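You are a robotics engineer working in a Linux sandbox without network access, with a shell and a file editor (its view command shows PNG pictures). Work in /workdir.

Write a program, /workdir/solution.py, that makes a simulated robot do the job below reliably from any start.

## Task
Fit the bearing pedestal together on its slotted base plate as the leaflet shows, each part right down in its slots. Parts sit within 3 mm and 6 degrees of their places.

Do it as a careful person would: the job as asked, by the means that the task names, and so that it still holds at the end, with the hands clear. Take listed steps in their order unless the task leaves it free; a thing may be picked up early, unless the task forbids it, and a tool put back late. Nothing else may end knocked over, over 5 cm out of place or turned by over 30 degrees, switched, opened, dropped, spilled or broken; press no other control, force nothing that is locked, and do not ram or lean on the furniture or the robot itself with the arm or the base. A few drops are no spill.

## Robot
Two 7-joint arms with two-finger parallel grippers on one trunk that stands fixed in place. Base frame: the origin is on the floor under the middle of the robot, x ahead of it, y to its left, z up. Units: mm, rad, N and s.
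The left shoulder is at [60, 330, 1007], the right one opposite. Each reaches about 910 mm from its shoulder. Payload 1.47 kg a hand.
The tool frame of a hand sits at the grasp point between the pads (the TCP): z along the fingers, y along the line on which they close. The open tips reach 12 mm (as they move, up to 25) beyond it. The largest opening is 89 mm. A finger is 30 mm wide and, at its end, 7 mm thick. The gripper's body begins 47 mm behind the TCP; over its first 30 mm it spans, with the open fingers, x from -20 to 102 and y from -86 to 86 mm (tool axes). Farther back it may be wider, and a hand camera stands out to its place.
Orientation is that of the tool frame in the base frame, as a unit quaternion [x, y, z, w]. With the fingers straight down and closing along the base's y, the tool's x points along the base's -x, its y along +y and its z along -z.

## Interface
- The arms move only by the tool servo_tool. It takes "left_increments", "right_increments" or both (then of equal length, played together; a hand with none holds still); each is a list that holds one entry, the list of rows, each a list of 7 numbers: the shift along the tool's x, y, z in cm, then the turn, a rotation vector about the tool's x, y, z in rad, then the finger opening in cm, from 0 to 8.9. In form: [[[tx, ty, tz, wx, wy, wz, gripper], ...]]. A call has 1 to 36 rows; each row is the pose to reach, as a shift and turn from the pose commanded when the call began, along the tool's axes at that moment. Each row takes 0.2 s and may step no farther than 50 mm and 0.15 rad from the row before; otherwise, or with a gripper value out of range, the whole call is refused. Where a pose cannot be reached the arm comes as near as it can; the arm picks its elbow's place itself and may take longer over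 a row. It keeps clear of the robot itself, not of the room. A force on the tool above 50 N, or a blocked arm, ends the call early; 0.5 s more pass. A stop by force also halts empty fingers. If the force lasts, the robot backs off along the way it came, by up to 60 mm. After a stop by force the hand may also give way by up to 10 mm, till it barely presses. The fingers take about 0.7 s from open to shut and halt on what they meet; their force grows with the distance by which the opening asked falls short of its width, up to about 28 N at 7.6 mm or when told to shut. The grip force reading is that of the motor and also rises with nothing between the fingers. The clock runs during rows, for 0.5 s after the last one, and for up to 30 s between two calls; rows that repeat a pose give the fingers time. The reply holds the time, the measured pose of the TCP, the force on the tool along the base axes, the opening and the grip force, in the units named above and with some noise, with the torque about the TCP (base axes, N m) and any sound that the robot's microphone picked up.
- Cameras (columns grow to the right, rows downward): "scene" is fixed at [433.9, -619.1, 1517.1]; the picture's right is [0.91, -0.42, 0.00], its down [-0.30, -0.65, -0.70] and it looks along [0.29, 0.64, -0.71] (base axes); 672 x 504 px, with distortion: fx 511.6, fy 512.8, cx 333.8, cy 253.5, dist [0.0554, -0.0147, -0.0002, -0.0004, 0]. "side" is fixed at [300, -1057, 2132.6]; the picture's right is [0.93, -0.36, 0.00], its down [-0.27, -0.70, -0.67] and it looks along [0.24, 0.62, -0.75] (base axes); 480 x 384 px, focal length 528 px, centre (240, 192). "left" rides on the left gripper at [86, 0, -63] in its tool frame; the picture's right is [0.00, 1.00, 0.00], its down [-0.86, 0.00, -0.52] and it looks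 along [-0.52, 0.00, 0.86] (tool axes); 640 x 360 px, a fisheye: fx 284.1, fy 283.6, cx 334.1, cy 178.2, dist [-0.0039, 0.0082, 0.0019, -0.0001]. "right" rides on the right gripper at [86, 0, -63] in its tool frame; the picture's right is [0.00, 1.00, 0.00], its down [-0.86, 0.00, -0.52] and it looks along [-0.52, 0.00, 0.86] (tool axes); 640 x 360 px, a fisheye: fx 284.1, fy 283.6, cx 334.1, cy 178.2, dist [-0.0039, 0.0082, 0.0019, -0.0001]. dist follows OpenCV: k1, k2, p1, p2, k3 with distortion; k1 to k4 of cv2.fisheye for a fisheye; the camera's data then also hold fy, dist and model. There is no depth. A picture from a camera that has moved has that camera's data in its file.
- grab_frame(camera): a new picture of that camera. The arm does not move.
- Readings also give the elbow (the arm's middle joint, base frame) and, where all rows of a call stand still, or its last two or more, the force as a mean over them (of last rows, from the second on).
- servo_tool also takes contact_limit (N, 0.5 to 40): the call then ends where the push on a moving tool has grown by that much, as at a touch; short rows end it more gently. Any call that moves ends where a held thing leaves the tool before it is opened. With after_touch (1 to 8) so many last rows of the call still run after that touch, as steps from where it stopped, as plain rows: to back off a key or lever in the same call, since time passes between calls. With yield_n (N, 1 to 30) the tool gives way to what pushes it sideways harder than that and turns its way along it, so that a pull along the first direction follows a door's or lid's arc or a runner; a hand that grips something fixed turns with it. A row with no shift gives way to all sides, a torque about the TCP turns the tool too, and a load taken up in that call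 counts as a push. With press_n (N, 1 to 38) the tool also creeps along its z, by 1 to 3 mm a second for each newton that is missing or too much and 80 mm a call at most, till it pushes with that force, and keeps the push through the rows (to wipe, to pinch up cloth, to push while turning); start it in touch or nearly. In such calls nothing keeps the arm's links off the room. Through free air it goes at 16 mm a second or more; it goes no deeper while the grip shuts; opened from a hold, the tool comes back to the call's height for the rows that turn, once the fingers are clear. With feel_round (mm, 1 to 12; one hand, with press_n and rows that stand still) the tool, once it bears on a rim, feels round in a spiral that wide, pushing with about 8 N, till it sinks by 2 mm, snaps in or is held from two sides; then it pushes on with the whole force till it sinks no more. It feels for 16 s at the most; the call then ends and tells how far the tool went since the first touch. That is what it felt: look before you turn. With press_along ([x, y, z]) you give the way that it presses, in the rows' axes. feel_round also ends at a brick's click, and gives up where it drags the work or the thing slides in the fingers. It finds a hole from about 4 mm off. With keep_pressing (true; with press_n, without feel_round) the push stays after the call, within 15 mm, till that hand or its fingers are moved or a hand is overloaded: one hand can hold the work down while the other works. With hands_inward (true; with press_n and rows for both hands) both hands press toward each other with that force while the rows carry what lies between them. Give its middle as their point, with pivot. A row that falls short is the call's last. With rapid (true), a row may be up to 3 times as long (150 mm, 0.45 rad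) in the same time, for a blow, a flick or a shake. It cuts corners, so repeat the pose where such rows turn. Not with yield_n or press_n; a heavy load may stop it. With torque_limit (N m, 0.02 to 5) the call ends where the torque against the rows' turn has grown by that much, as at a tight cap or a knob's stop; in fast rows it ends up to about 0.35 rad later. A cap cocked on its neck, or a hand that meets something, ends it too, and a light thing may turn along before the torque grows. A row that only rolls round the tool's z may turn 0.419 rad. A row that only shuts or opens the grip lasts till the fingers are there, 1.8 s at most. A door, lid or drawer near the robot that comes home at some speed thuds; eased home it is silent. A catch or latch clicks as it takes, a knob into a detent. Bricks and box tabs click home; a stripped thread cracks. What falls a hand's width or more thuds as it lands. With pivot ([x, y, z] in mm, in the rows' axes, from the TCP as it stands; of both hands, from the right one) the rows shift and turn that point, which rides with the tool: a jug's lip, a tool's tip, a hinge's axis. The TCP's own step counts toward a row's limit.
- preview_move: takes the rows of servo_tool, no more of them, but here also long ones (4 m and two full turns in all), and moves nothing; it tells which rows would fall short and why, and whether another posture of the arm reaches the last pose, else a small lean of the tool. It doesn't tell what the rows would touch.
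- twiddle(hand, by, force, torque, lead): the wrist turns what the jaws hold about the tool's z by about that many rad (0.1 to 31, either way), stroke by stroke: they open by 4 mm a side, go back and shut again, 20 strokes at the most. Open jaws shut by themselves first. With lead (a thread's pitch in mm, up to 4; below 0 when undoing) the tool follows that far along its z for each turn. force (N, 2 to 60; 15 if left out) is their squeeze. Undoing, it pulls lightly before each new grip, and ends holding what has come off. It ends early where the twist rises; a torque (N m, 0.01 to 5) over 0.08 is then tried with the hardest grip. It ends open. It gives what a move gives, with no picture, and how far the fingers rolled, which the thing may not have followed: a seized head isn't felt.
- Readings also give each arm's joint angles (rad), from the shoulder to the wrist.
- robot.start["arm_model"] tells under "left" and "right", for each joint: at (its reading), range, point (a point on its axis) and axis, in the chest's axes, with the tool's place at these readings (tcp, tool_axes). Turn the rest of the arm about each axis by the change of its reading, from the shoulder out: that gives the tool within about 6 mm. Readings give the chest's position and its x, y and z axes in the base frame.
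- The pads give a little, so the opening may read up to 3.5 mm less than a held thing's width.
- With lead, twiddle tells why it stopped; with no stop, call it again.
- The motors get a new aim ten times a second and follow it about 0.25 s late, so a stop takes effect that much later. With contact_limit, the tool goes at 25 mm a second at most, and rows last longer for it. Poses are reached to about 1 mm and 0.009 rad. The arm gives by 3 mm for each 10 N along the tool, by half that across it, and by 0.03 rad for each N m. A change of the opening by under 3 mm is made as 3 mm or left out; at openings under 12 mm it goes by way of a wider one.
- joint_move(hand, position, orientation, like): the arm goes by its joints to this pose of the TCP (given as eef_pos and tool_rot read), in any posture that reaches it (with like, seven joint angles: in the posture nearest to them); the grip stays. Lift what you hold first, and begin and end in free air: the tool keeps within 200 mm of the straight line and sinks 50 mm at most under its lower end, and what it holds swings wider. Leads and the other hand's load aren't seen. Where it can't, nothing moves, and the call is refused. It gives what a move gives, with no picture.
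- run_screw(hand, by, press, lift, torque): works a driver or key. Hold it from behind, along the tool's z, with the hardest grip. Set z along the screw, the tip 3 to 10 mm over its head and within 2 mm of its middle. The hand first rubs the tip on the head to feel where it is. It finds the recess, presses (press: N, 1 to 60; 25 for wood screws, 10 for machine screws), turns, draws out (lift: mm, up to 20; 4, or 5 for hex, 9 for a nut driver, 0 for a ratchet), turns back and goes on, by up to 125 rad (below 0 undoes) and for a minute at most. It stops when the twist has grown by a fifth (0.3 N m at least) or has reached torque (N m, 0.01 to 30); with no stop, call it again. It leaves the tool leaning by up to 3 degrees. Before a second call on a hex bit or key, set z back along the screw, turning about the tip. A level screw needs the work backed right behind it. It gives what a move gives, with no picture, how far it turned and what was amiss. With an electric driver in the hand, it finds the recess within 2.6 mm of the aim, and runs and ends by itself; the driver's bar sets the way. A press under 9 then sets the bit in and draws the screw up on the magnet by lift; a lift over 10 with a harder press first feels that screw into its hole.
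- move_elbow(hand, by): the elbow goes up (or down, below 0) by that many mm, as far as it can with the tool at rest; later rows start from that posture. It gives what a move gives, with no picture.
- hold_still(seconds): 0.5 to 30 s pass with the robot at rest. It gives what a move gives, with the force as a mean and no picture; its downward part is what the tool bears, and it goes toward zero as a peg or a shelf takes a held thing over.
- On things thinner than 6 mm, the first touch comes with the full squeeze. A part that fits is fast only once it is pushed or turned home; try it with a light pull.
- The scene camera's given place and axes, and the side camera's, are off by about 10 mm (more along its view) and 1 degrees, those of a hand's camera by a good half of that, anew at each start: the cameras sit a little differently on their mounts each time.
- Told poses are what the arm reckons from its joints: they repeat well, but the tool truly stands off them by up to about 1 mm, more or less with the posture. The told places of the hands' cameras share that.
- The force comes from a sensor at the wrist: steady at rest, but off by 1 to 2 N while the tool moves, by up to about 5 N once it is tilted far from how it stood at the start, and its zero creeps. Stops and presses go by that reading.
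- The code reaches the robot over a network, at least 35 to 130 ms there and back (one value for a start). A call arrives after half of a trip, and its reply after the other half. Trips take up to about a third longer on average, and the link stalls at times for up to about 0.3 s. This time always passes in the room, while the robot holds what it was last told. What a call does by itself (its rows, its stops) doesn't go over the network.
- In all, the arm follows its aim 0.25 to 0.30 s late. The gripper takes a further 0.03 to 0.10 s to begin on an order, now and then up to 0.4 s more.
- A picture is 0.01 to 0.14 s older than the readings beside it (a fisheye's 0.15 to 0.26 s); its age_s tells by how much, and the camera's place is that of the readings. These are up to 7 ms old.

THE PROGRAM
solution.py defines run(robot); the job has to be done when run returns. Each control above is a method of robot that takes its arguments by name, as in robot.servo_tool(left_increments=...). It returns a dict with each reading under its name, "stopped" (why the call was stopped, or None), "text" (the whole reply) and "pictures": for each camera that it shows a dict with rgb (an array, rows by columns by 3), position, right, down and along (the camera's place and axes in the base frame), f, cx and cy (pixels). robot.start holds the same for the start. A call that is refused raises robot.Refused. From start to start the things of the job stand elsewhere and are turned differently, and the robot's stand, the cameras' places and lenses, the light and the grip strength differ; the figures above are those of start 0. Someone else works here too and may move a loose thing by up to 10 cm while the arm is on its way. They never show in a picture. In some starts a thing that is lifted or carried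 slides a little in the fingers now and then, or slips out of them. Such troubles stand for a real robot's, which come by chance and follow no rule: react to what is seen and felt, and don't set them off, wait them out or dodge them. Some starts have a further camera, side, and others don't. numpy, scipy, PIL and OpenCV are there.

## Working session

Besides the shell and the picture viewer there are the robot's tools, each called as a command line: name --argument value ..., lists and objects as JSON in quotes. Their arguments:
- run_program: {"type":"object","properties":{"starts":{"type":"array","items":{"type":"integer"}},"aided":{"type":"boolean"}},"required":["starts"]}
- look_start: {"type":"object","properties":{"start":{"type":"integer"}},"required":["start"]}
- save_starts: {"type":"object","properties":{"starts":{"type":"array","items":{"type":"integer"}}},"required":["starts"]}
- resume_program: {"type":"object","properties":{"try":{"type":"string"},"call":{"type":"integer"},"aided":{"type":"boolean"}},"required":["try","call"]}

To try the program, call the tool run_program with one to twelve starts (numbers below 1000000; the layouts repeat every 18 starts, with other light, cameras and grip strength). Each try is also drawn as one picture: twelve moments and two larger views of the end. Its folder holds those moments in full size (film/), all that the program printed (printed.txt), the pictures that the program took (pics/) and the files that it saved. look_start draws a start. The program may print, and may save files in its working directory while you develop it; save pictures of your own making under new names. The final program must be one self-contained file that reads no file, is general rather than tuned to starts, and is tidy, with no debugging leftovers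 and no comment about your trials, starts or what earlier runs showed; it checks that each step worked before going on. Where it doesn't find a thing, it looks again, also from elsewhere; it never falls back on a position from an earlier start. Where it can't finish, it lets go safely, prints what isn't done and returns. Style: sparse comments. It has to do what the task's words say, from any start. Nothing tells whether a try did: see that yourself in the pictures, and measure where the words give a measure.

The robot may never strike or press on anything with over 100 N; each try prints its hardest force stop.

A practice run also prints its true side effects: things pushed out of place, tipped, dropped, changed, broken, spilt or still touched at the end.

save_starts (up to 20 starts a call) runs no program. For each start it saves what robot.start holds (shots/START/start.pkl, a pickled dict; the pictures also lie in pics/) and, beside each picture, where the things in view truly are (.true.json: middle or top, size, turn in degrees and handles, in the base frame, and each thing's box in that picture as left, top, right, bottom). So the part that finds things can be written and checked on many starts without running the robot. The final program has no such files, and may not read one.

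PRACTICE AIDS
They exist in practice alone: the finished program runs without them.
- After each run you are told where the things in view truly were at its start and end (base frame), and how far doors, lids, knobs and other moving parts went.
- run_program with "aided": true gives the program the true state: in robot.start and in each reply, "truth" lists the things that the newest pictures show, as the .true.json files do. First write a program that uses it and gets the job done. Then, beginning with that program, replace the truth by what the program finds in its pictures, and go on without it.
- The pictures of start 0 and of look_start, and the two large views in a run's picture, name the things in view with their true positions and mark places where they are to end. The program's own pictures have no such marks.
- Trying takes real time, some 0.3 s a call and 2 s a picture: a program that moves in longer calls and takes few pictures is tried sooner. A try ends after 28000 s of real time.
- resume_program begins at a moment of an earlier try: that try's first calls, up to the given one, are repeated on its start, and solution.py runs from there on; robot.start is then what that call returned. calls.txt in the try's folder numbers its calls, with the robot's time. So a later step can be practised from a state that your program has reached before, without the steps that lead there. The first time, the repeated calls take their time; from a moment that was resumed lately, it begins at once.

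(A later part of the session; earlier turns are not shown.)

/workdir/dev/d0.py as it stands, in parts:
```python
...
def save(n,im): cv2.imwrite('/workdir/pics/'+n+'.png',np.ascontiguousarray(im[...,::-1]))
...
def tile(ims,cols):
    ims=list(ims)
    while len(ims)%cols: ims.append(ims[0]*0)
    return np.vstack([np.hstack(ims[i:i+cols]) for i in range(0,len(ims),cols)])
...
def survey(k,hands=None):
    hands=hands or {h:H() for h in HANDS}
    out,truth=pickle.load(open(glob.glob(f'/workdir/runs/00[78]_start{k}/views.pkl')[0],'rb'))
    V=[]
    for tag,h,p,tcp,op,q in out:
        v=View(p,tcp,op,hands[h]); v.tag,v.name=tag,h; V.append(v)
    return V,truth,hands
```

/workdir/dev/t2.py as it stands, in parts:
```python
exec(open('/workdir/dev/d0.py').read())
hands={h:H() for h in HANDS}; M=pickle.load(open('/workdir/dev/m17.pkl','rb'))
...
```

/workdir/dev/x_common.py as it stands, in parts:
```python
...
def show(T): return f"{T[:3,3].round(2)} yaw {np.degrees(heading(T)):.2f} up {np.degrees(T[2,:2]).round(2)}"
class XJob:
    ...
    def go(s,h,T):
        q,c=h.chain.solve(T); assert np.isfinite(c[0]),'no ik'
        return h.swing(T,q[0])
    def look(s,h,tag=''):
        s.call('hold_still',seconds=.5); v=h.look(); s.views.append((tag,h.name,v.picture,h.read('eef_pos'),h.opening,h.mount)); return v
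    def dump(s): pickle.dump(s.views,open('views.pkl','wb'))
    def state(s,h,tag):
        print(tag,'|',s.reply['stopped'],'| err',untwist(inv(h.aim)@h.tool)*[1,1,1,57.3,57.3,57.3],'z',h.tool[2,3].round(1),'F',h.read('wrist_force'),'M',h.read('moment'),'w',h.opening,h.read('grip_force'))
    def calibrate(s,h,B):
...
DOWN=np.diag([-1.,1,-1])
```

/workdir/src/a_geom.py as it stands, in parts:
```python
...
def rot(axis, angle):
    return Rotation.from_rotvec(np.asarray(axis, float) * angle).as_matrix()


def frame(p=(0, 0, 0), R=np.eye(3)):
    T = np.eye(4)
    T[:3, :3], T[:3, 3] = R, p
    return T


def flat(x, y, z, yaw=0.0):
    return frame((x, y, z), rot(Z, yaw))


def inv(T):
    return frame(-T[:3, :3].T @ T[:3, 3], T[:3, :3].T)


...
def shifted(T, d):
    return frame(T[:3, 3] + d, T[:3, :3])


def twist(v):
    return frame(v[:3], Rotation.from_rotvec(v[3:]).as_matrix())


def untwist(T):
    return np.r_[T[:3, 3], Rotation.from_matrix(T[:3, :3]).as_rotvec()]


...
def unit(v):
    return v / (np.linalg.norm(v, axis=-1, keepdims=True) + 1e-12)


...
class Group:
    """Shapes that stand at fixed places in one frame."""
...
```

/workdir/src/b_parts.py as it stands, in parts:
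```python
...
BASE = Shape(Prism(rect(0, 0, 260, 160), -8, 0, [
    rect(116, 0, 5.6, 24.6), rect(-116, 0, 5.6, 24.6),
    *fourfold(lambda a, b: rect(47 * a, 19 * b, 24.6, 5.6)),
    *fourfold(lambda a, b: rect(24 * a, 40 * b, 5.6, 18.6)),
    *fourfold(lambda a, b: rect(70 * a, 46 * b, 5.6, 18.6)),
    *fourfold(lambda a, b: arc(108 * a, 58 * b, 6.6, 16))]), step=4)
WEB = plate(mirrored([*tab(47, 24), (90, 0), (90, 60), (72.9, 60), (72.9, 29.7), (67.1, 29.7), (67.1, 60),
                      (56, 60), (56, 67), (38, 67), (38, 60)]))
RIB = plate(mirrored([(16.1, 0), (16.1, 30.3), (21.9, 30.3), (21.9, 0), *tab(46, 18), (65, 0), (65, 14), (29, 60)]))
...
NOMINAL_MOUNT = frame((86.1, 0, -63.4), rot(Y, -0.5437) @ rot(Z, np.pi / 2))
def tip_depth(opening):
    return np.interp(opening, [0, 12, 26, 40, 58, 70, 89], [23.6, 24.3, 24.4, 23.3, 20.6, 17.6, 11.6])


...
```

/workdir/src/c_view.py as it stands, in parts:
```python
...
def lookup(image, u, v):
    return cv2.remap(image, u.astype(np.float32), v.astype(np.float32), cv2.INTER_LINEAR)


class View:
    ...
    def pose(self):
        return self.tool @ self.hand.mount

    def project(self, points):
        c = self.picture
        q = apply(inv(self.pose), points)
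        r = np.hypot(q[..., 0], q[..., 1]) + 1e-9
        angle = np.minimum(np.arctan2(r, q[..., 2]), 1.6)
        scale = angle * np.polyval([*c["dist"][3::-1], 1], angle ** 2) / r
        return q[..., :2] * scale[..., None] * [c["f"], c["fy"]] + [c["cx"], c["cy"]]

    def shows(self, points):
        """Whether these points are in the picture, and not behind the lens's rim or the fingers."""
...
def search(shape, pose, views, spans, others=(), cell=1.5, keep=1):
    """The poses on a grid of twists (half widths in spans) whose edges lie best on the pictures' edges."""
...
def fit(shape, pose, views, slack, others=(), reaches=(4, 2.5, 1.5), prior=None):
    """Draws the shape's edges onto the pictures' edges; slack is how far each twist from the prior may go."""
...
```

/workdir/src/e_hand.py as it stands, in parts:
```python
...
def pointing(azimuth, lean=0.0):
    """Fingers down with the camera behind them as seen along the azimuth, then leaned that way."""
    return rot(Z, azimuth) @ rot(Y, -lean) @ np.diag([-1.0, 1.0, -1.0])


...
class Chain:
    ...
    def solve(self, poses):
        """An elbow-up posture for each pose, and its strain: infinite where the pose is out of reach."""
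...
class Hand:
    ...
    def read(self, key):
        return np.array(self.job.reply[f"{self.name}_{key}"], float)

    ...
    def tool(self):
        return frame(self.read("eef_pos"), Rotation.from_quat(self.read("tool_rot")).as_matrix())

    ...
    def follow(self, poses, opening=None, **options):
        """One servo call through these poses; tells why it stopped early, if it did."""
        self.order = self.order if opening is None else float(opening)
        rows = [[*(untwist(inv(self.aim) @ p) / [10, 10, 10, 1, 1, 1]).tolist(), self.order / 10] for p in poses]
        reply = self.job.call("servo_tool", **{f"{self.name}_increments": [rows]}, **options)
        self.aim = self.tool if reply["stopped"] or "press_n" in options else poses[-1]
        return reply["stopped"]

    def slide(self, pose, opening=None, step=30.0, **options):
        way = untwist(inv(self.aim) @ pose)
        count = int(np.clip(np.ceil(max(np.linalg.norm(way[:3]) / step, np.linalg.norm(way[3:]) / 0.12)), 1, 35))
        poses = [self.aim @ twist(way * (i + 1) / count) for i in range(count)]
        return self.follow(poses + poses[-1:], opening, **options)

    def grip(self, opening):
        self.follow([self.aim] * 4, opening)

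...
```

resume_program --try "009_start17" --call 13 --aided true

```text
start 17: the program ran to its end; ended at 79 s after 25 calls; force stops 0; side effects: none; picture: runs/011_start17/film.png
truly, at the start (base frame, mm): slotted base plate middle [509.0, 54.0, 744.0], turned 13.0 degrees; long web plate middle [664.0, 386.0, 788.0], turned -100.0 degrees; cross rib middle [599.0, -150.0, 784.0], turned -25.0 degrees; lifting lug middle [570.0, 485.0, 780.0], turned -10.0 degrees; round boss middle [745.0, 360.0, 752.0], turned 149.0 degrees; long web plate middle [615.0, 395.0, 788.0], turned -100.0 degrees; cross rib middle [578.0, -197.0, 784.0], turned -25.0 degrees; lifting lug middle [561.0, 435.0, 780.0], turned -10.0 degrees; round boss middle [576.0, 234.0, 752.0], turned -136.0 degrees; gusset middle [592.0, -270.0, 779.0], turned -25.0 degrees; gusset middle [567.0, -325.0, 779.0], turned -25.0 degrees; gusset middle [513.0, -234.0, 779.0], turned 155.0 degrees; gusset middle [488.0, -288.0, 779.0], turned 155.0 degrees; top plate middle [403.0, 386.0, 754.0], turned -113.0 degrees; small parts board middle [561.0, -234.0, 749.0], turned -115.0 degrees; plate rest middle [425.0, 313.0, 748.0], turned -117.0 degrees
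truly, at the end (base frame, mm): slotted base plate middle [585.0, 19.0, 744.0], turned 13.0 degrees; long web plate middle [631.0, 392.0, 788.0], turned -100.0 degrees; cross rib middle [599.0, -150.0, 784.0], turned -25.0 degrees; lifting lug middle [543.0, 489.0, 780.0], turned -10.0 degrees; round boss middle [745.0, 360.0, 752.0], turned 149.0 degrees; long web plate middle [582.0, 401.0, 788.0], turned -100.0 degrees; cross rib middle [578.0, -197.0, 784.0], turned -25.0 degrees; lifting lug middle [534.0, 440.0, 780.0], turned -10.0 degrees; round boss middle [576.0, 234.0, 752.0], turned -136.0 degrees; gusset middle [592.0, -270.0, 779.0], turned -25.0 degrees; gusset middle [567.0, -325.0, 779.0], turned -25.0 degrees; gusset middle [513.0, -234.0, 779.0], turned 155.0 degrees; gusset middle [488.0, -288.0, 779.0], turned 155.0 degrees; top plate middle [401.0, 386.0, 754.0], turned -113.0 degrees; large parts board middle [580.0, 401.0, 749.0], turned -100.0 degrees; plate rest middle [422.0, 313.0, 748.0], turned -117.0 degrees
touch | stopped in row 5 (left hand): the force on the tool changed by as much as was asked; the commanded pose now lies on the row's line, as far along as the tool got | err [0. 0. 0. 0. 0. 0.] z 760.4 F [0.  0.1 0.6] M [0.   0.05 0.01] w 88.8 0.1
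(60, 0, 0) | None | err [0. 0. 0. 0. 0. 0.] z 759.3 F [-10.5   1.8  21.5] M [ 0.05  0.96 -0.04] w 90.4 2.4
[-10.73   1.85  21.35] [566.9  50.4 759.3] yaw 102.75 up [-0.2  -1.16] from [508.9  54.1 760.4] yaw 102.91 up [-0.09  0.07]
[('slotted base plate', [511.0, 54.0, 744.0], 13.0), ('lifting lug', [570.0, 485.0, 780.0], -10.0), ('lifting lug', [561.0, 435.0, 780.0], -10.0), ('small parts board', [561.0, -234.0, 749.0], -115.0)]
touch | stopped in row 6 (left hand): the force on the tool changed by as much as was asked; the commanded pose now lies on the row's line, as far along as the tool got | err [0. 0. 0. 0. 0. 0.] z 760.5 F [0.  0.1 0.5] M [-0.01  0.04  0.  ] w 88.8 0.2
(0, 20, 0) | None | err [0. 0. 0. 0. 0. 0.] z 758.8 F [ -5.1 -13.   29.6] M [0.14 0.89 0.32] w 90.9 4.4
[ -5.04 -13.56  29.63] [571.5  57.4 758.8] yaw 102.67 up [-1.27 -0.3 ] from [569.1  54.1 760.5] yaw 102.91 up [-0.07 -0.09]
(0, 0, 0) | None | err [0. 0. 0. 0. 0. 0.] z 757.6 F [-6.5 -0.3 30. ] M [ 0.14  0.75 -0.54] w 91.5 5.3
[-6.55 -0.23 29.99] [572.3  68.1 757.6] yaw 118.66 up [-0.71  0.15] from [571.5  57.4 758.8] yaw 102.67 up [-1.27 -0.3 ]
[('slotted base plate', [585.0, 19.0, 744.0], 13.0), ('lifting lug', [570.0, 485.0, 780.0], -10.0), ('lifting lug', [561.0, 435.0, 780.0], -10.0)]
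touch | stopped in row 5 (left hand): the force on the tool changed by as much as was asked; the commanded pose now lies on the row's line, as far along as the tool got | err [0. 0. 0. 0. 0. 0.] z 782.3 F [ 0.2 -0.2  0.1] M [0.01 0.03 0.01] w 39.6 0.1
(-30, 5, 0) | None | err [0. 0. 0. 0. 0. 0.] z 782.0 F [ 7.  -1.6 16.2] M [ 0.06  0.08 -0.09] w 40.5 2.1
[ 7.65 -1.44 15.26] [533.7 364.1 782. ] yaw 169.67 up [-0.91  0.08] from [555.  360.8 782.3] yaw 169.90 up [ 0.11 -0.01]
[('slotted base plate', [585.0, 19.0, 744.0], 13.0), ('lifting lug', [543.0, 489.0, 780.0], -10.0), ('lifting lug', [534.0, 440.0, 780.0], -10.0), ('large parts board', [580.0, 401.0, 749.0], -100.0)]
```

View /workdir/runs/011_start17/film.png

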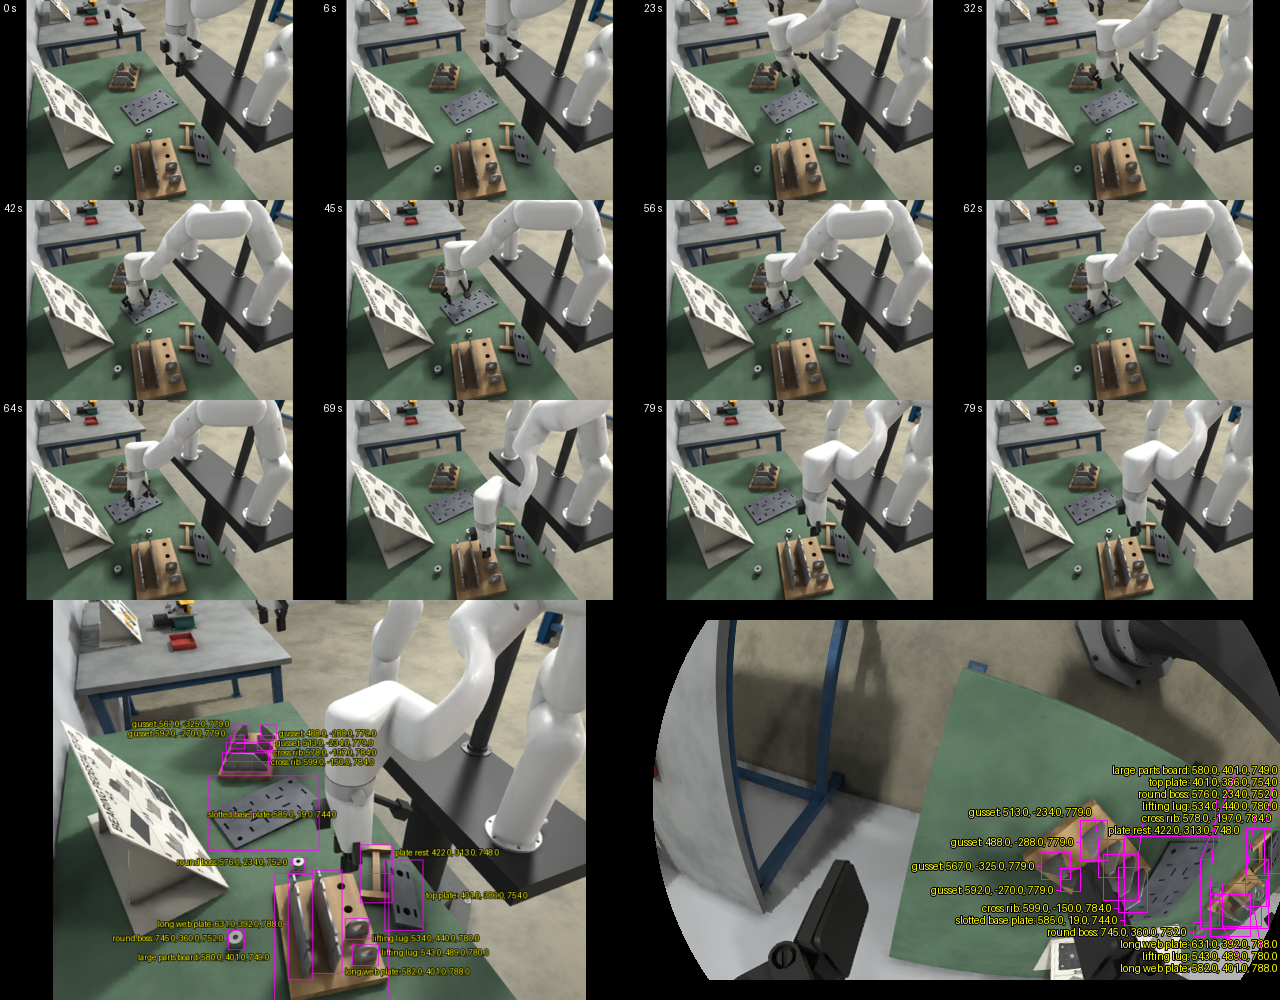

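```bash
cd /workdir && cat > dev/x2.py <<'EOF'
def run(robot):
    j=XJob(robot); h=j.hands['left']; h.mount=NOMINAL_MOUNT
    B=j.calibrate(h,flat(509,54,748,np.radians(13)))
    def where():
        g=robot.grab_frame(camera='scene'); print([(t['name'],t['centre'],t['yaw']) for t in g['truth'] if 'base' in t['name']])
    for lean,mv,a in((35,(60,0,0),0.),(25,(-40,10,0),.3)):
        lean=np.radians(lean)
        R=pointing(0,lean); op=84
        def G(B): 
            T=B@frame((-70,0,0),R); corner=np.array([15,0,tip_depth(op)]) if R[2,0]<0 else np.array([-15,0,tip_depth(op)])
            return T@frame(-corner)
        j.go(h,shifted(G(B),[0,0,140])); h.slide(shifted(G(B),[0,0,40]),op); v=j.look(h)
        T=search(BASE,B,[v],[100,100,0,0,0,.0],cell=3)[0]; T=search(BASE,T,[v],[6,6,0,0,0,.3],cell=2)[0]; f=fit(BASE,T,[v],[5,5,.5,.003,.003,.03]); B=f.pose; print(show(B),f.share)
        h.slide(shifted(G(B),[0,0,6])); h.slide(shifted(G(B),[0,0,-6]),step=1,contact_limit=6); j.state(h,'touch'); print('rel',(inv(B)@h.tool)[:3,3]-(inv(B)@G(B))[:3,3])
        h.follow([h.aim]*6,press_n=10,press_along=(h.aim[:3,:3].T@-Z).tolist()); j.state(h,'press'); print('rel',(inv(B)@h.tool)[:3,3]-(inv(B)@G(B))[:3,3])
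        j.look(h)
        h.grip(0); j.state(h,'shut'); print('rel',(inv(B)@h.tool)[:3,3]-(inv(B)@G(B))[:3,3])
        j.look(h)
        P=h.aim; n=20
        if h.opening>60:
            rows=[frame(P[:3,3]+np.array(mv)*(i+1)/n,rot(Z,a*(i+1)/n)@P[:3,:3]) for i in range(n)]; rows+=rows[-1:]*3
            h.follow(rows); j.state(h,'moved'); print(h.read('mean force')); B=h.tool@inv(P)@B; print(show(B))
        h.grip(op); h.slide(shifted(h.aim,[0,0,140])); where()
    j.dump()
EOF
cat src/a_geom.py src/b_parts.py src/c_view.py src/e_hand.py dev/x_common.py dev/x2.py > solution.py
```

```text
(no output)
```

resume_program --try "009_start17" --call 1 --aided true

```text
start 17: the program crashed; ended at 45 s after 25 calls; force stops 1, the hardest at 50 N; side effects: bp base is still touched; picture: runs/012_start17/film.png
truly, at the start (base frame, mm): slotted base plate middle [509.0, 54.0, 744.0], turned 13.0 degrees; long web plate middle [664.0, 386.0, 788.0], turned -100.0 degrees; cross rib middle [599.0, -150.0, 784.0], turned -25.0 degrees; lifting lug middle [570.0, 485.0, 780.0], turned -10.0 degrees; round boss middle [745.0, 360.0, 752.0], turned 149.0 degrees; long web plate middle [615.0, 395.0, 788.0], turned -100.0 degrees; cross rib middle [578.0, -197.0, 784.0], turned -25.0 degrees; lifting lug middle [561.0, 435.0, 780.0], turned -10.0 degrees; round boss middle [576.0, 234.0, 752.0], turned -136.0 degrees; gusset middle [592.0, -270.0, 779.0], turned -25.0 degrees; gusset middle [567.0, -325.0, 779.0], turned -25.0 degrees; gusset middle [513.0, -234.0, 779.0], turned 155.0 degrees; gusset middle [488.0, -288.0, 779.0], turned 155.0 degrees; top plate middle [403.0, 386.0, 754.0], turned -113.0 degrees; small parts board middle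 [561.0, -234.0, 749.0], turned -115.0 degrees; plate rest middle [425.0, 313.0, 748.0], turned -117.0 degrees
truly, at the end (base frame, mm): slotted base plate middle [514.0, 53.0, 744.0], turned 13.0 degrees; long web plate middle [664.0, 386.0, 788.0], turned -100.0 degrees; cross rib middle [599.0, -150.0, 784.0], turned -25.0 degrees; lifting lug middle [570.0, 485.0, 780.0], turned -10.0 degrees; round boss middle [745.0, 360.0, 752.0], turned 149.0 degrees; long web plate middle [615.0, 395.0, 788.0], turned -100.0 degrees; cross rib middle [578.0, -197.0, 784.0], turned -25.0 degrees; lifting lug middle [561.0, 435.0, 780.0], turned -10.0 degrees; round boss middle [576.0, 234.0, 752.0], turned -136.0 degrees; gusset middle [592.0, -270.0, 779.0], turned -25.0 degrees; gusset middle [567.0, -325.0, 779.0], turned -25.0 degrees; gusset middle [513.0, -234.0, 779.0], turned 155.0 degrees; gusset middle [488.0, -288.0, 779.0], turned 155.0 degrees; top plate middle [403.0, 386.0, 754.0], turned -113.0 degrees; plate rest middle [425.0, 313.0, 748.0], turned -117.0 degrees; small parts board middle [561.0, -234.0, 749.0], turned -115.0 degrees
cal left [np.float64(0.87), np.float64(0.84), np.float64(0.87), np.float64(0.84)] [-3.23 -4.75 -0.91] 0.13 [508.93  54.16 748.58] yaw 13.08 up [0.06 0.03]
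[508.46  54.37 748.56] yaw 13.09 up [-0.11  0.05] 0.8882575757575758
touch | stopped in row 13 (left hand): the force on the tool changed by as much as was asked; the commanded pose now lies on the row's line, as far along as the tool got | err [0. 0. 0. 0. 0. 0.] z 766.3 F [-0.7 -0.1  0.4] M [0.03 0.02 0.04] w 84.0 0.1
rel [-0.34 -0.51 -1.79]
press | None | err [0. 0. 0. 0. 0. 0.] z 766.3 F [-5.2  1.  10.3] M [0.07 0.1  0.09] w 82.8 5.8
rel [-0.97 -0.99 -1.79]
shut | None | err [-0.09  0.49 -2.98  0.06  0.13 -0.14] z 768.8 F [-10.    4.2  19. ] M [0.43 0.24 0.31] w 73.6 27.3
rel [-2.61 -0.5   0.71]
moved | stopped in row 5 (left hand): the force on the tool passed its limit at 50 N (the readings are from after the stop); the commanded pose is now the measured one | err [0. 0. 0. 0. 0. 0.] z 768.8 F [ 3.1 -1.9 -4.4] M [ 0.1  -0.05  0.11] w 73.6 27.3
Traceback (most recent call last):
  File "solution.py", line 558, in run
    h.follow(rows); j.state(h,'moved'); print(h.read('mean force')); B=h.tool@inv(P)@B; print(show(B))
                                              ~~~~~~^^^^^^^^^^^^^^
  File "solution.py", line 464, in read
    return np.array(self.job.reply[f"{self.name}_{key}"], float)
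                    ~~~~~~~~~~~~~~^^^^^^^^^^^^^^^^^^^^^^
KeyError: 'left_mean force'
```

```bash
cd /workdir && python3 - <<'EOF'
s=open('dev/x2.py').read()
s=s.replace("op=84","op=78").replace("print(h.read('mean force'));","")
s=s.replace("""        h.follow([h.aim]*6,press_n=10,press_along=(h.aim[:3,:3].T@-Z).tolist()); j.state(h,'press'); print('rel',(inv(B)@h.tool)[:3,3]-(inv(B)@G(B))[:3,3])
        j.look(h)
        h.grip(0);""","""        h.follow([shifted(h.aim,[0,0,1.5])]*4,0);""")
s=s.replace("h.follow(rows); j.state(h,'moved');","""
            for r in(rows[:5],rows[5:10],rows[10:]):
                st=h.follow(r,contact_limit=25); j.state(h,'moved')
                if st: break
           """)
s=s.replace("for lean,mv,a in((35,(60,0,0),0.),(25,(-40,10,0),.3)):","for lean,mv,a in((35,(60,0,0),0.),(25,(-40,10,0),.3),(20,(0,-20,0),-.3)):").replace("R=pointing(0,lean)","R=pointing(0,lean)")
open('dev/x2.py','w').write(s)
EOF
cat src/a_geom.py src/b_parts.py src/c_view.py src/e_hand.py dev/x_common.py dev/x2.py > solution.py; python3 -c "import solution"
```

```text
Traceback (most recent call last):
  File "<string>", line 1, in <module>
    import solution
  File "/workdir/solution.py", line 560
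    B=h.tool@inv(P)@B; print(show(B))
                                     ^
IndentationError: unindent does not match any outer indentation level
```

resume_program --try "009_start17" --call 1 --aided true

```text
start 17: the program crashed; ended at 6 s after 0 calls; force stops 0; side effects: none; picture: runs/013_start17/film.png
truly, at the start (base frame, mm): slotted base plate middle [509.0, 54.0, 744.0], turned 13.0 degrees; long web plate middle [664.0, 386.0, 788.0], turned -100.0 degrees; cross rib middle [599.0, -150.0, 784.0], turned -25.0 degrees; lifting lug middle [570.0, 485.0, 780.0], turned -10.0 degrees; round boss middle [745.0, 360.0, 752.0], turned 149.0 degrees; long web plate middle [615.0, 395.0, 788.0], turned -100.0 degrees; cross rib middle [578.0, -197.0, 784.0], turned -25.0 degrees; lifting lug middle [561.0, 435.0, 780.0], turned -10.0 degrees; round boss middle [576.0, 234.0, 752.0], turned -136.0 degrees; gusset middle [592.0, -270.0, 779.0], turned -25.0 degrees; gusset middle [567.0, -325.0, 779.0], turned -25.0 degrees; gusset middle [513.0, -234.0, 779.0], turned 155.0 degrees; gusset middle [488.0, -288.0, 779.0], turned 155.0 degrees; top plate middle [403.0, 386.0, 754.0], turned -113.0 degrees; small parts board middle [561.0, -234.0, 749.0], turned -115.0 degrees; plate rest middle [425.0, 313.0, 748.0], turned -117.0 degrees
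truly, at the end (base frame, mm): slotted base plate middle [509.0, 54.0, 744.0], turned 13.0 degrees; long web plate middle [664.0, 386.0, 788.0], turned -100.0 degrees; cross rib middle [599.0, -150.0, 784.0], turned -25.0 degrees; lifting lug middle [570.0, 485.0, 780.0], turned -10.0 degrees; round boss middle [745.0, 360.0, 752.0], turned 149.0 degrees; long web plate middle [615.0, 395.0, 788.0], turned -100.0 degrees; cross rib middle [578.0, -197.0, 784.0], turned -25.0 degrees; lifting lug middle [561.0, 435.0, 780.0], turned -10.0 degrees; round boss middle [576.0, 234.0, 752.0], turned -136.0 degrees; gusset middle [592.0, -270.0, 779.0], turned -25.0 degrees; gusset middle [567.0, -325.0, 779.0], turned -25.0 degrees; gusset middle [513.0, -234.0, 779.0], turned 155.0 degrees; gusset middle [488.0, -288.0, 779.0], turned 155.0 degrees; top plate middle [403.0, 386.0, 754.0], turned -113.0 degrees; plate rest middle [425.0, 313.0, 748.0], turned -117.0 degrees; large parts board middle [607.0, 397.0, 749.0], turned -100.0 degrees
Traceback (most recent call last):
  File "solution.py", line 560
    B=h.tool@inv(P)@B; print(show(B))
                                     ^
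IndentationError: unindent does not match any outer indentation level
```

```bash
cd /workdir && sed -i 's/^ *B=h.tool@inv(P)@B; print(show(B))/            B=h.tool@inv(P)@B; print(show(B))/' dev/x2.py && cat src/a_geom.py src/b_parts.py src/c_view.py src/e_hand.py dev/x_common.py dev/x2.py > solution.py; python3 -c "import solution" && tail -12 dev/x2.py | cut -c1-150
```

```text
        h.follow([shifted(h.aim,[0,0,1.5])]*4,0); j.state(h,'shut'); print('rel',(inv(B)@h.tool)[:3,3]-(inv(B)@G(B))[:3,3])
        j.look(h)
        P=h.aim; n=20
        if h.opening>60:
            rows=[frame(P[:3,3]+np.array(mv)*(i+1)/n,rot(Z,a*(i+1)/n)@P[:3,:3]) for i in range(n)]; rows+=rows[-1:]*3
            
            for r in(rows[:5],rows[5:10],rows[10:]):
                st=h.follow(r,contact_limit=25); j.state(h,'moved')
                if st: break
            B=h.tool@inv(P)@B; print(show(B))
        h.grip(op); h.slide(shifted(h.aim,[0,0,140])); where()
    j.dump()
```

resume_program --try "009_start17" --call 1 --aided true

```text
start 17: the program ran to its end; ended at 81 s after 52 calls; force stops 0; side effects: none; picture: runs/014_start17/film.png
truly, at the start (base frame, mm): slotted base plate middle [509.0, 54.0, 744.0], turned 13.0 degrees; long web plate middle [664.0, 386.0, 788.0], turned -100.0 degrees; cross rib middle [599.0, -150.0, 784.0], turned -25.0 degrees; lifting lug middle [570.0, 485.0, 780.0], turned -10.0 degrees; round boss middle [745.0, 360.0, 752.0], turned 149.0 degrees; long web plate middle [615.0, 395.0, 788.0], turned -100.0 degrees; cross rib middle [578.0, -197.0, 784.0], turned -25.0 degrees; lifting lug middle [561.0, 435.0, 780.0], turned -10.0 degrees; round boss middle [576.0, 234.0, 752.0], turned -136.0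 degrees; gusset middle [592.0, -270.0, 779.0], turned -25.0 degrees; gusset middle [567.0, -325.0, 779.0], turned -25.0 degrees; gusset middle [513.0, -234.0, 779.0], turned 155.0 degrees; gusset middle [488.0, -288.0, 779.0], turned 155.0 degrees; top plate middle [403.0, 386.0, 754.0], turned -113.0 degrees; small parts board middle [561.0, -234.0, 749.0], turned -115.0 degrees; plate rest middle [425.0, 313.0, 748.0], turned -117.0 degrees
truly, at the end (base frame, mm): slotted base plate middle [598.0, 21.0, 744.0], turned 15.0 degrees; long web plate middle [664.0, 386.0, 788.0], turned -100.0 degrees; cross rib middle [599.0, -150.0, 784.0], turned -25.0 degrees; lifting lug middle [570.0, 485.0, 780.0], turned -10.0 degrees; round boss middle [745.0, 360.0, 752.0], turned 149.0 degrees; long web plate middle [615.0, 395.0, 788.0], turned -100.0 degrees; cross rib middle [578.0, -197.0, 784.0], turned -25.0 degrees; lifting lug middle [561.0, 435.0, 780.0], turned -10.0 degrees; round boss middle [576.0, 234.0, 752.0], turned -136.0 degrees; gusset middle [592.0, -270.0, 779.0], turned -25.0 degrees; gusset middle [567.0, -325.0, 779.0], turned -25.0 degrees; gusset middle [513.0, -234.0, 779.0], turned 155.0 degrees; gusset middle [488.0, -288.0, 779.0], turned 155.0 degrees; top plate middle [403.0, 386.0, 754.0], turned -113.0 degrees; small parts board middle [561.0, -234.0, 749.0], turned -115.0 degrees; leaflet middle [874.0, 49.0, 873.0], turned -77.0 degrees
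cal left [np.float64(0.87), np.float64(0.85), np.float64(0.86), np.float64(0.84)] [-3.01 -4.35 -1.59] 0.14 [508.92  54.17 749.36] yaw 13.07 up [0.03 0.04]
[508.09  54.25 749.11] yaw 13.06 up [-0.14  0.06] 0.9017013232514177
touch | stopped in row 12 (left hand): the force on the tool changed by as much as was asked; the commanded pose now lies on the row's line, as far along as the tool got | err [0. 0. 0. 0. 0. 0.] z 768.4 F [-0.5  0.1  0.2] M [-0.02  0.01  0.01] w 78.0 0.5
rel [ 0.39 -0.14 -1.82]
shut | None | err [ 1.1  -0.17 -0.29  0.11  0.01 -0.03] z 769.5 F [ 0.1 -2.7 -0.3] M [-0.3  -0.07 -0.13] w 73.6 27.6
rel [-0.68 -0.3  -0.72]
moved | None | err [ 2.75  0.39 -2.18  0.02  0.63 -0.1 ] z 770.1 F [-5.6 -1.6  1.2] M [0.21 0.14 0.34] w 73.1 27.7
moved | stopped in row 5 (left hand): the force on the tool changed by as much as was asked; the commanded pose now lies on the row's line, as far along as the tool got | err [0. 0. 0. 0. 0. 0.] z 770.0 F [ 1.8 -1.5 -0.2] M [ 0.01 -0.05 -0.13] w 73.1 27.3
[527.2   53.53 748.5 ] yaw 12.91 up [-0.76  0.06]
[('slotted base plate', [528.0, 54.0, 744.0], 13.0)]
[601.97  17.9  748.3 ] yaw 12.72 up [-0.59  0.02] 0.8473804100227791
touch | stopped in row 13 (left hand): the force on the tool changed by as much as was asked; the commanded pose now lies on the row's line, as far along as the tool got | err [0. 0. 0. 0. 0. 0.] z 767.5 F [-0.4 -0.1  0.9] M [0.04 0.02 0.01] w 78.0 0.2
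rel [-0.48 -0.63 -1.45]
shut | None | err [ 0.32  0.5  -0.25  0.    0.    0.  ] z 769.1 F [-3.4 -0.4  2. ] M [0.42 0.16 0.3 ] w 73.1 27.8
rel [-0.9  -0.13  0.14]
moved | None | err [-3.99 -1.2  -0.07  0.53 -0.43  0.62] z 770.7 F [ 6.5 -2.7 -1.1] M [ 0.21 -0.06 -0.51] w 71.3 22.9
moved | stopped in row 5 (left hand): the held thing left the tool; the commanded pose is now the measured one | err [0. 0. 0. 0. 0. 0.] z 776.5 F [-0.5  0.2  0.7] M [0.04 0.01 0.02] w 0.0 22.8
[584.61  33.69 756.16] yaw 20.96 up [-0.26 -0.28]
[('slotted base plate', [598.0, 21.0, 744.0], 15.0)]
[594.21  18.42 756.61] yaw 14.32 up [-0.1  -0.31] 0.4960159362549801
touch | None | err [ 0.21 -0.37 -0.17 -0.17  0.07 -0.18] z 770.1 F [ 0.  -0.2  0. ] M [0.02 0.   0.02] w 77.5 0.1
rel [-0.25 -0.34 -5.92]
shut | None | err [-1.79 -1.25 -4.22 -0.07 -0.05  0.27] z 776.1 F [-1.5  1.4  9.1] M [0.09 0.1  0.03] w 0.0 21.8
rel [ 0.25 -1.22  0.08]
[('slotted base plate', [598.0, 21.0, 744.0], 15.0)]
```

```bash
cd /workdir && cat > dev/x3.py <<'EOF'
def run(robot):
    j=XJob(robot); h=j.hands['right']
    j.go(j.hands['left'],frame((380,520,1030),pointing(-.3)))
    B=j.calibrate(h,flat(506,55,748,np.radians(13)))
    webs=[flat(0,19,0),flat(0,-19,0)]
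    ASM=Group([(BASE,np.eye(4))]+[(WEB,w) for w in webs])
    W=flat(599,-150,758,np.radians(-25)); goal=flat(70,0,0,np.pi/2)
    best=None
    for flip in(0,np.pi):
        for f2 in(0,np.pi):
            G=flat(0,0,0,flip)@frame((0,0,36+24.3),DOWN)
            q,c=h.chain.solve(np.array([W@G,B@goal@flat(0,0,0,f2)@G]))
            if best is None or c.sum()<best[0]: best=c.sum(),G,f2
    _,G,f2=best; goal=goal@flat(0,0,0,f2)
    j.go(h,shifted(W@G,[0,0,130])); h.slide(shifted(W@G,[0,0,50]),22)
    v=j.look(h,'hover'); T=search(RIB,W,[v],[4,4,0,0,0,.02],cell=1)[0]; f=fit(RIB,T,[v],[3,3,.5,.002,.003,.03]); print('rib',show(f.pose),f.share,f.count); W=f.pose
    h.slide(W@G,contact_limit=8); h.grip(0); j.state(h,'shut'); grip=inv(h.tool)@W; print('grip',untwist(G@grip))
    grip=inv(G)@twist(untwist(G@grip)*[1,0,1,0,1,0])
    h.slide(shifted(h.aim,[0,0,12]),step=4); h.slide(shifted(h.aim,[0,0,130])); j.state(h,'up')
    j.go(h,shifted(B@goal@inv(grip),[0,0,150]))
    h.slide(shifted(B@goal@inv(grip),[0,0,66])); v=j.look(h,'above')
    T=search(ASM,B,[v],[4,4,0,0,0,.02],cell=1,others=[(RIB,v.tool@grip)])[0]
    f=fit(ASM,T,[v],[2,2,.5,.003,.003,.01],others=[(RIB,v.tool@grip)]); print('base',show(f.pose),f.share,f.count); B=f.pose
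    f=fit(RIB,v.tool@grip,[v],[1,.5,1,.005,.02,.005]); print('held',untwist(inv(v.tool@grip)@f.pose),f.share,f.count); grip=inv(v.tool)@f.pose
    rel=lambda:untwist(inv(B@goal)@h.tool@grip)*[1,1,1,57.3,57.3,57.3]
    at=lambda x,y,z:B@goal@frame((x,y,z))@inv(grip)
    for dx in(0,-.5,.5,-1,1,-1.5,1.5,-2.5,2.5):
        h.slide(at(dx,0,63)); a=rel(); st=h.slide(at(dx,0,55),step=1,contact_limit=2.5); print('dx',dx,bool(st),a[:3],rel(),h.read('wrist_force'))
        h.slide(shifted(h.aim,[0,0,63-rel()[2]]),step=3)
    for k in range(6):
        h.slide(at(0,0,63))
        if not h.slide(at(0,0,36),step=2,contact_limit=2.5): break
    else: print('not in'); j.dump(); return
    j.look(h,'mid')
    for dy in(0,-.5,.5,-1,1,-1.5,1.5,-2.5,2.5):
        h.slide(at(0,dy,33)); a=rel(); st=h.slide(at(0,dy,25),step=1,contact_limit=2.5); print('dy',dy,bool(st),a[:3],rel(),h.read('wrist_force'))
        h.slide(shifted(h.aim,[0,0,33-rel()[2]]),step=3)
    for k in range(6):
        h.slide(at(0,0,33)); st=h.slide(at(0,0,-1),step=2,contact_limit=4); print('down',bool(st),rel())
        if rel()[2]<20: break
    h.follow([h.aim]*8,press_n=10); print('press',rel(),h.read('wrist_force'))
    j.look(h,'in'); h.grip(20); h.slide(shifted(h.aim,[0,0,100])); j.look(h,'after')
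    j.dump()
EOF
cat src/a_geom.py src/b_parts.py src/c_view.py src/e_hand.py dev/x_common.py dev/x3.py > solution.py; python3 -c "import solution"
```

```text
(no output)
```

resume_program --try "009_start17" --call 61 --aided true

```text
start 17: the program ran to its end; ended at 255 s after 92 calls; force stops 0; side effects: none; picture: runs/015_start17/film.png
truly, at the start (base frame, mm): slotted base plate middle [509.0, 54.0, 744.0], turned 13.0 degrees; long web plate middle [664.0, 386.0, 788.0], turned -100.0 degrees; cross rib middle [599.0, -150.0, 784.0], turned -25.0 degrees; lifting lug middle [570.0, 485.0, 780.0], turned -10.0 degrees; round boss middle [745.0, 360.0, 752.0], turned 149.0 degrees; long web plate middle [615.0, 395.0, 788.0], turned -100.0 degrees; cross rib middle [578.0, -197.0, 784.0], turned -25.0 degrees; lifting lug middle [561.0, 435.0, 780.0], turned -10.0 degrees; round boss middle [576.0, 234.0, 752.0], turned -136.0 degrees; gusset middle [592.0, -270.0, 779.0], turned -25.0 degrees; gusset middle [567.0, -325.0, 779.0], turned -25.0 degrees; gusset middle [513.0, -234.0, 779.0], turned 155.0 degrees; gusset middle [488.0, -288.0, 779.0], turned 155.0 degrees; top plate middle [403.0, 386.0, 754.0], turned -113.0 degrees; small parts board middle [561.0, -234.0, 749.0], turned -115.0 degrees; plate rest middle [425.0, 313.0, 748.0], turned -117.0 degrees
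truly, at the end (base frame, mm): slotted base plate middle [506.0, 55.0, 744.0], turned 13.0 degrees; long web plate middle [511.0, 36.0, 778.0], turned 13.0 degrees; cross rib middle [575.0, 70.0, 774.0], turned -77.0 degrees; lifting lug middle [570.0, 485.0, 780.0], turned -11.0 degrees; round boss middle [745.0, 360.0, 752.0], turned 149.0 degrees; long web plate middle [502.0, 73.0, 778.0], turned 13.0 degrees; cross rib middle [578.0, -197.0, 784.0], turned -25.0 degrees; lifting lug middle [561.0, 436.0, 780.0], turned -11.0 degrees; round boss middle [576.0, 234.0, 752.0], turned -136.0 degrees; gusset middle [592.0, -270.0, 779.0], turned -25.0 degrees; gusset middle [567.0, -325.0, 779.0], turned -25.0 degrees; gusset middle [513.0, -234.0, 779.0], turned 155.0 degrees; gusset middle [488.0, -288.0, 779.0], turned 155.0 degrees; top plate middle [403.0, 386.0, 754.0], turned -113.0 degrees; leaflet middle [874.0, 49.0, 873.0], turned -77.0 degrees; plate rest middle [425.0, 313.0, 748.0], turned -117.0 degrees
cal right [np.float64(0.76), np.float64(0.84), np.float64(0.76), np.float64(0.82)] [ 3.77 -2.15 -1.55] 0.14 [505.37  54.69 746.42] yaw 12.44 up [-0.09 -0.11]
rib [ 598.36 -149.    757.95] yaw -24.93 up [ 0.   -0.06] 0.9216589861751152 200
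shut | None | err [ 0.06 -0.31  0.05  0.1   0.2   0.03] z 818.2 F [-0.8  0.5  0.4] M [-0.12  0.    0.01] w 4.8 26.7
grip [ 0.27  0.42  0.05  0.   -0.    0.  ]
up | None | err [-0.3  -0.14  0.15  0.1   0.2   0.03] z 960.1 F [ 0.   0.5 -2.2] M [-0.08  0.   -0.01] w 4.8 26.8
base [505.72  55.11 746.2 ] yaw 12.42 up [-0.13 -0.06] 0.865323435843054 816
held [ 0.1   0.38 -0.31 -0.   -0.   -0.  ] 0.9852941176470589 134
dx 0 False [ 0.37 -0.31 62.5 ] [ 0.03 -0.55 55.   -0.1  -0.26 -0.27] [-0.2  1.1 -1.9]
dx -0.5 False [ 0.05  0.04 63.1 ] [ 0.06  0.15 54.8  -0.03 -0.35 -0.27] [ 0.   0.7 -1.7]
dx 0.5 False [ 0.82 -0.64 63.1 ] [ 0.94 -0.14 55.1  -0.1  -0.26 -0.27] [-0.2  0.5 -2. ]
dx -1 False [-0.33 -0.29 62.6 ] [ 0.03 -0.43 54.5  -0.12 -0.42 -0.27] [-0.3  0.6 -2. ]
dx 1 False [ 1.67 -0.04 62.8 ] [ 1.86 -0.04 54.8  -0.03 -0.35 -0.27] [ 0.   0.6 -2.4]
dx -1.5 False [-0.29 -0.07 63.1 ] [-1.02 -0.12 54.5  -0.03 -0.35 -0.27] [-0.1  0.5 -2. ]
dx 1.5 True [ 2.03  0.22 62.5 ] [ 1.89  0.07 59.7  -0.12 -0.42 -0.27] [-0.5  0.3 -2.2]
dx -2.5 False [-2.16 -0.07 63.2 ] [-2.03  0.12 54.8   0.18  0.12  0.3 ] [-0.1  0.5 -2.1]
dx 2.5 False [ 2.7  0.6 63.4] [ 2.46  0.05 55.2   0.18  0.12  0.3 ] [-0.4  0.4 -2. ]
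dy 0 False [ 0.83  0.25 33.  ] [ 0.07  0.12 25.1   0.18  0.12  0.3 ] [-0.4  0.5 -2.1]
dy -0.5 False [ 0.57 -0.   33.1 ] [-0.07 -0.05 24.9   0.18  0.12  0.3 ] [-0.2  0.8 -2.4]
dy 0.5 False [ 0.83  0.18 33.  ] [ 0.21  0.46 25.4   0.22  0.44  0.3 ] [-0.4  0.6 -2.2]
dy -1 True [ 0.3  -0.04 33.6 ] [ 0.08 -0.06 31.2   0.38  0.42  0.3 ] [ 0.9  0.4 -2.8]
dy 1 False [-0.15 -0.29 32.7 ] [ 0.02 -0.51 25.4  -0.28  0.33  0.14] [-0.5  0.5 -1.9]
dy -1.5 True [ 0.95 -0.55 33.59] [ 0.66 -0.38 31.7   0.08 -0.11  0.05] [ 2.1  0.6 -2.9]
dy 1.5 False [-0.36 -0.32 32.6 ] [ 0.22 -0.43 25.29 -0.3   0.17  0.05] [-0.2  0.2 -2.1]
dy -2.5 True [ 1.04 -0.26 34.6 ] [ 0.96 -0.07 34.7   0.52  0.24  0.05] [ 0.   0.4 -2.4]
dy 2.5 True [-0.3   1.92 32.1 ] [-0.41  2.35 31.3  -0.23  0.08  0.05] [-0.4  0.6 -1.8]
down True [-0.18 -0.14  1.5   0.15 -0.2   0.05]
press [-0.39  0.34  1.4   0.06 -0.28  0.05] [-4.1 -2.8  7.4]
```

```bash
cd /workdir && python3 - <<'EOF'
exec(open('dev/d0.py').read())
ims=[]
gx,gy=np.meshgrid(np.arange(330,1100,2.5),np.arange(-600,750,2.5),indexing='ij')
P=np.stack([gx,gy,740+0*gx],-1)
for k in range(18):
    V,t,h=survey(k); acc=np.zeros(gx.shape+(3,)); w=np.zeros(gx.shape); green=np.zeros(gx.shape)
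    for v in V:
        uv=v.project(P); ok=v.shows(P); im=lookup(v.linear,uv[...,0],uv[...,1])**.4545
        ww=ok*(unit(v.pose[:3,3]-P)[...,2]**12); acc+=im*ww[...,None]; w+=ww
        s=im.sum(2)+.02; g=(im[...,1]-np.maximum(im[...,0],im[...,2]))/s
        green=np.maximum(green,g*ok)
    a=np.uint8(255*acc/(w[...,None]+1e-9)); a[green>.04]=a[green>.04]*np.array([.6,1,.6])
    a=np.ascontiguousarray(a[::-1,::-1]); cv2.putText(a,str(k),(5,20),0,.7,(255,255,0),2); ims.append(a)
save('o',tile(ims[:12],3)); save('o2',tile(ims[12:],3))
EOF
```

```text
(no output)
```

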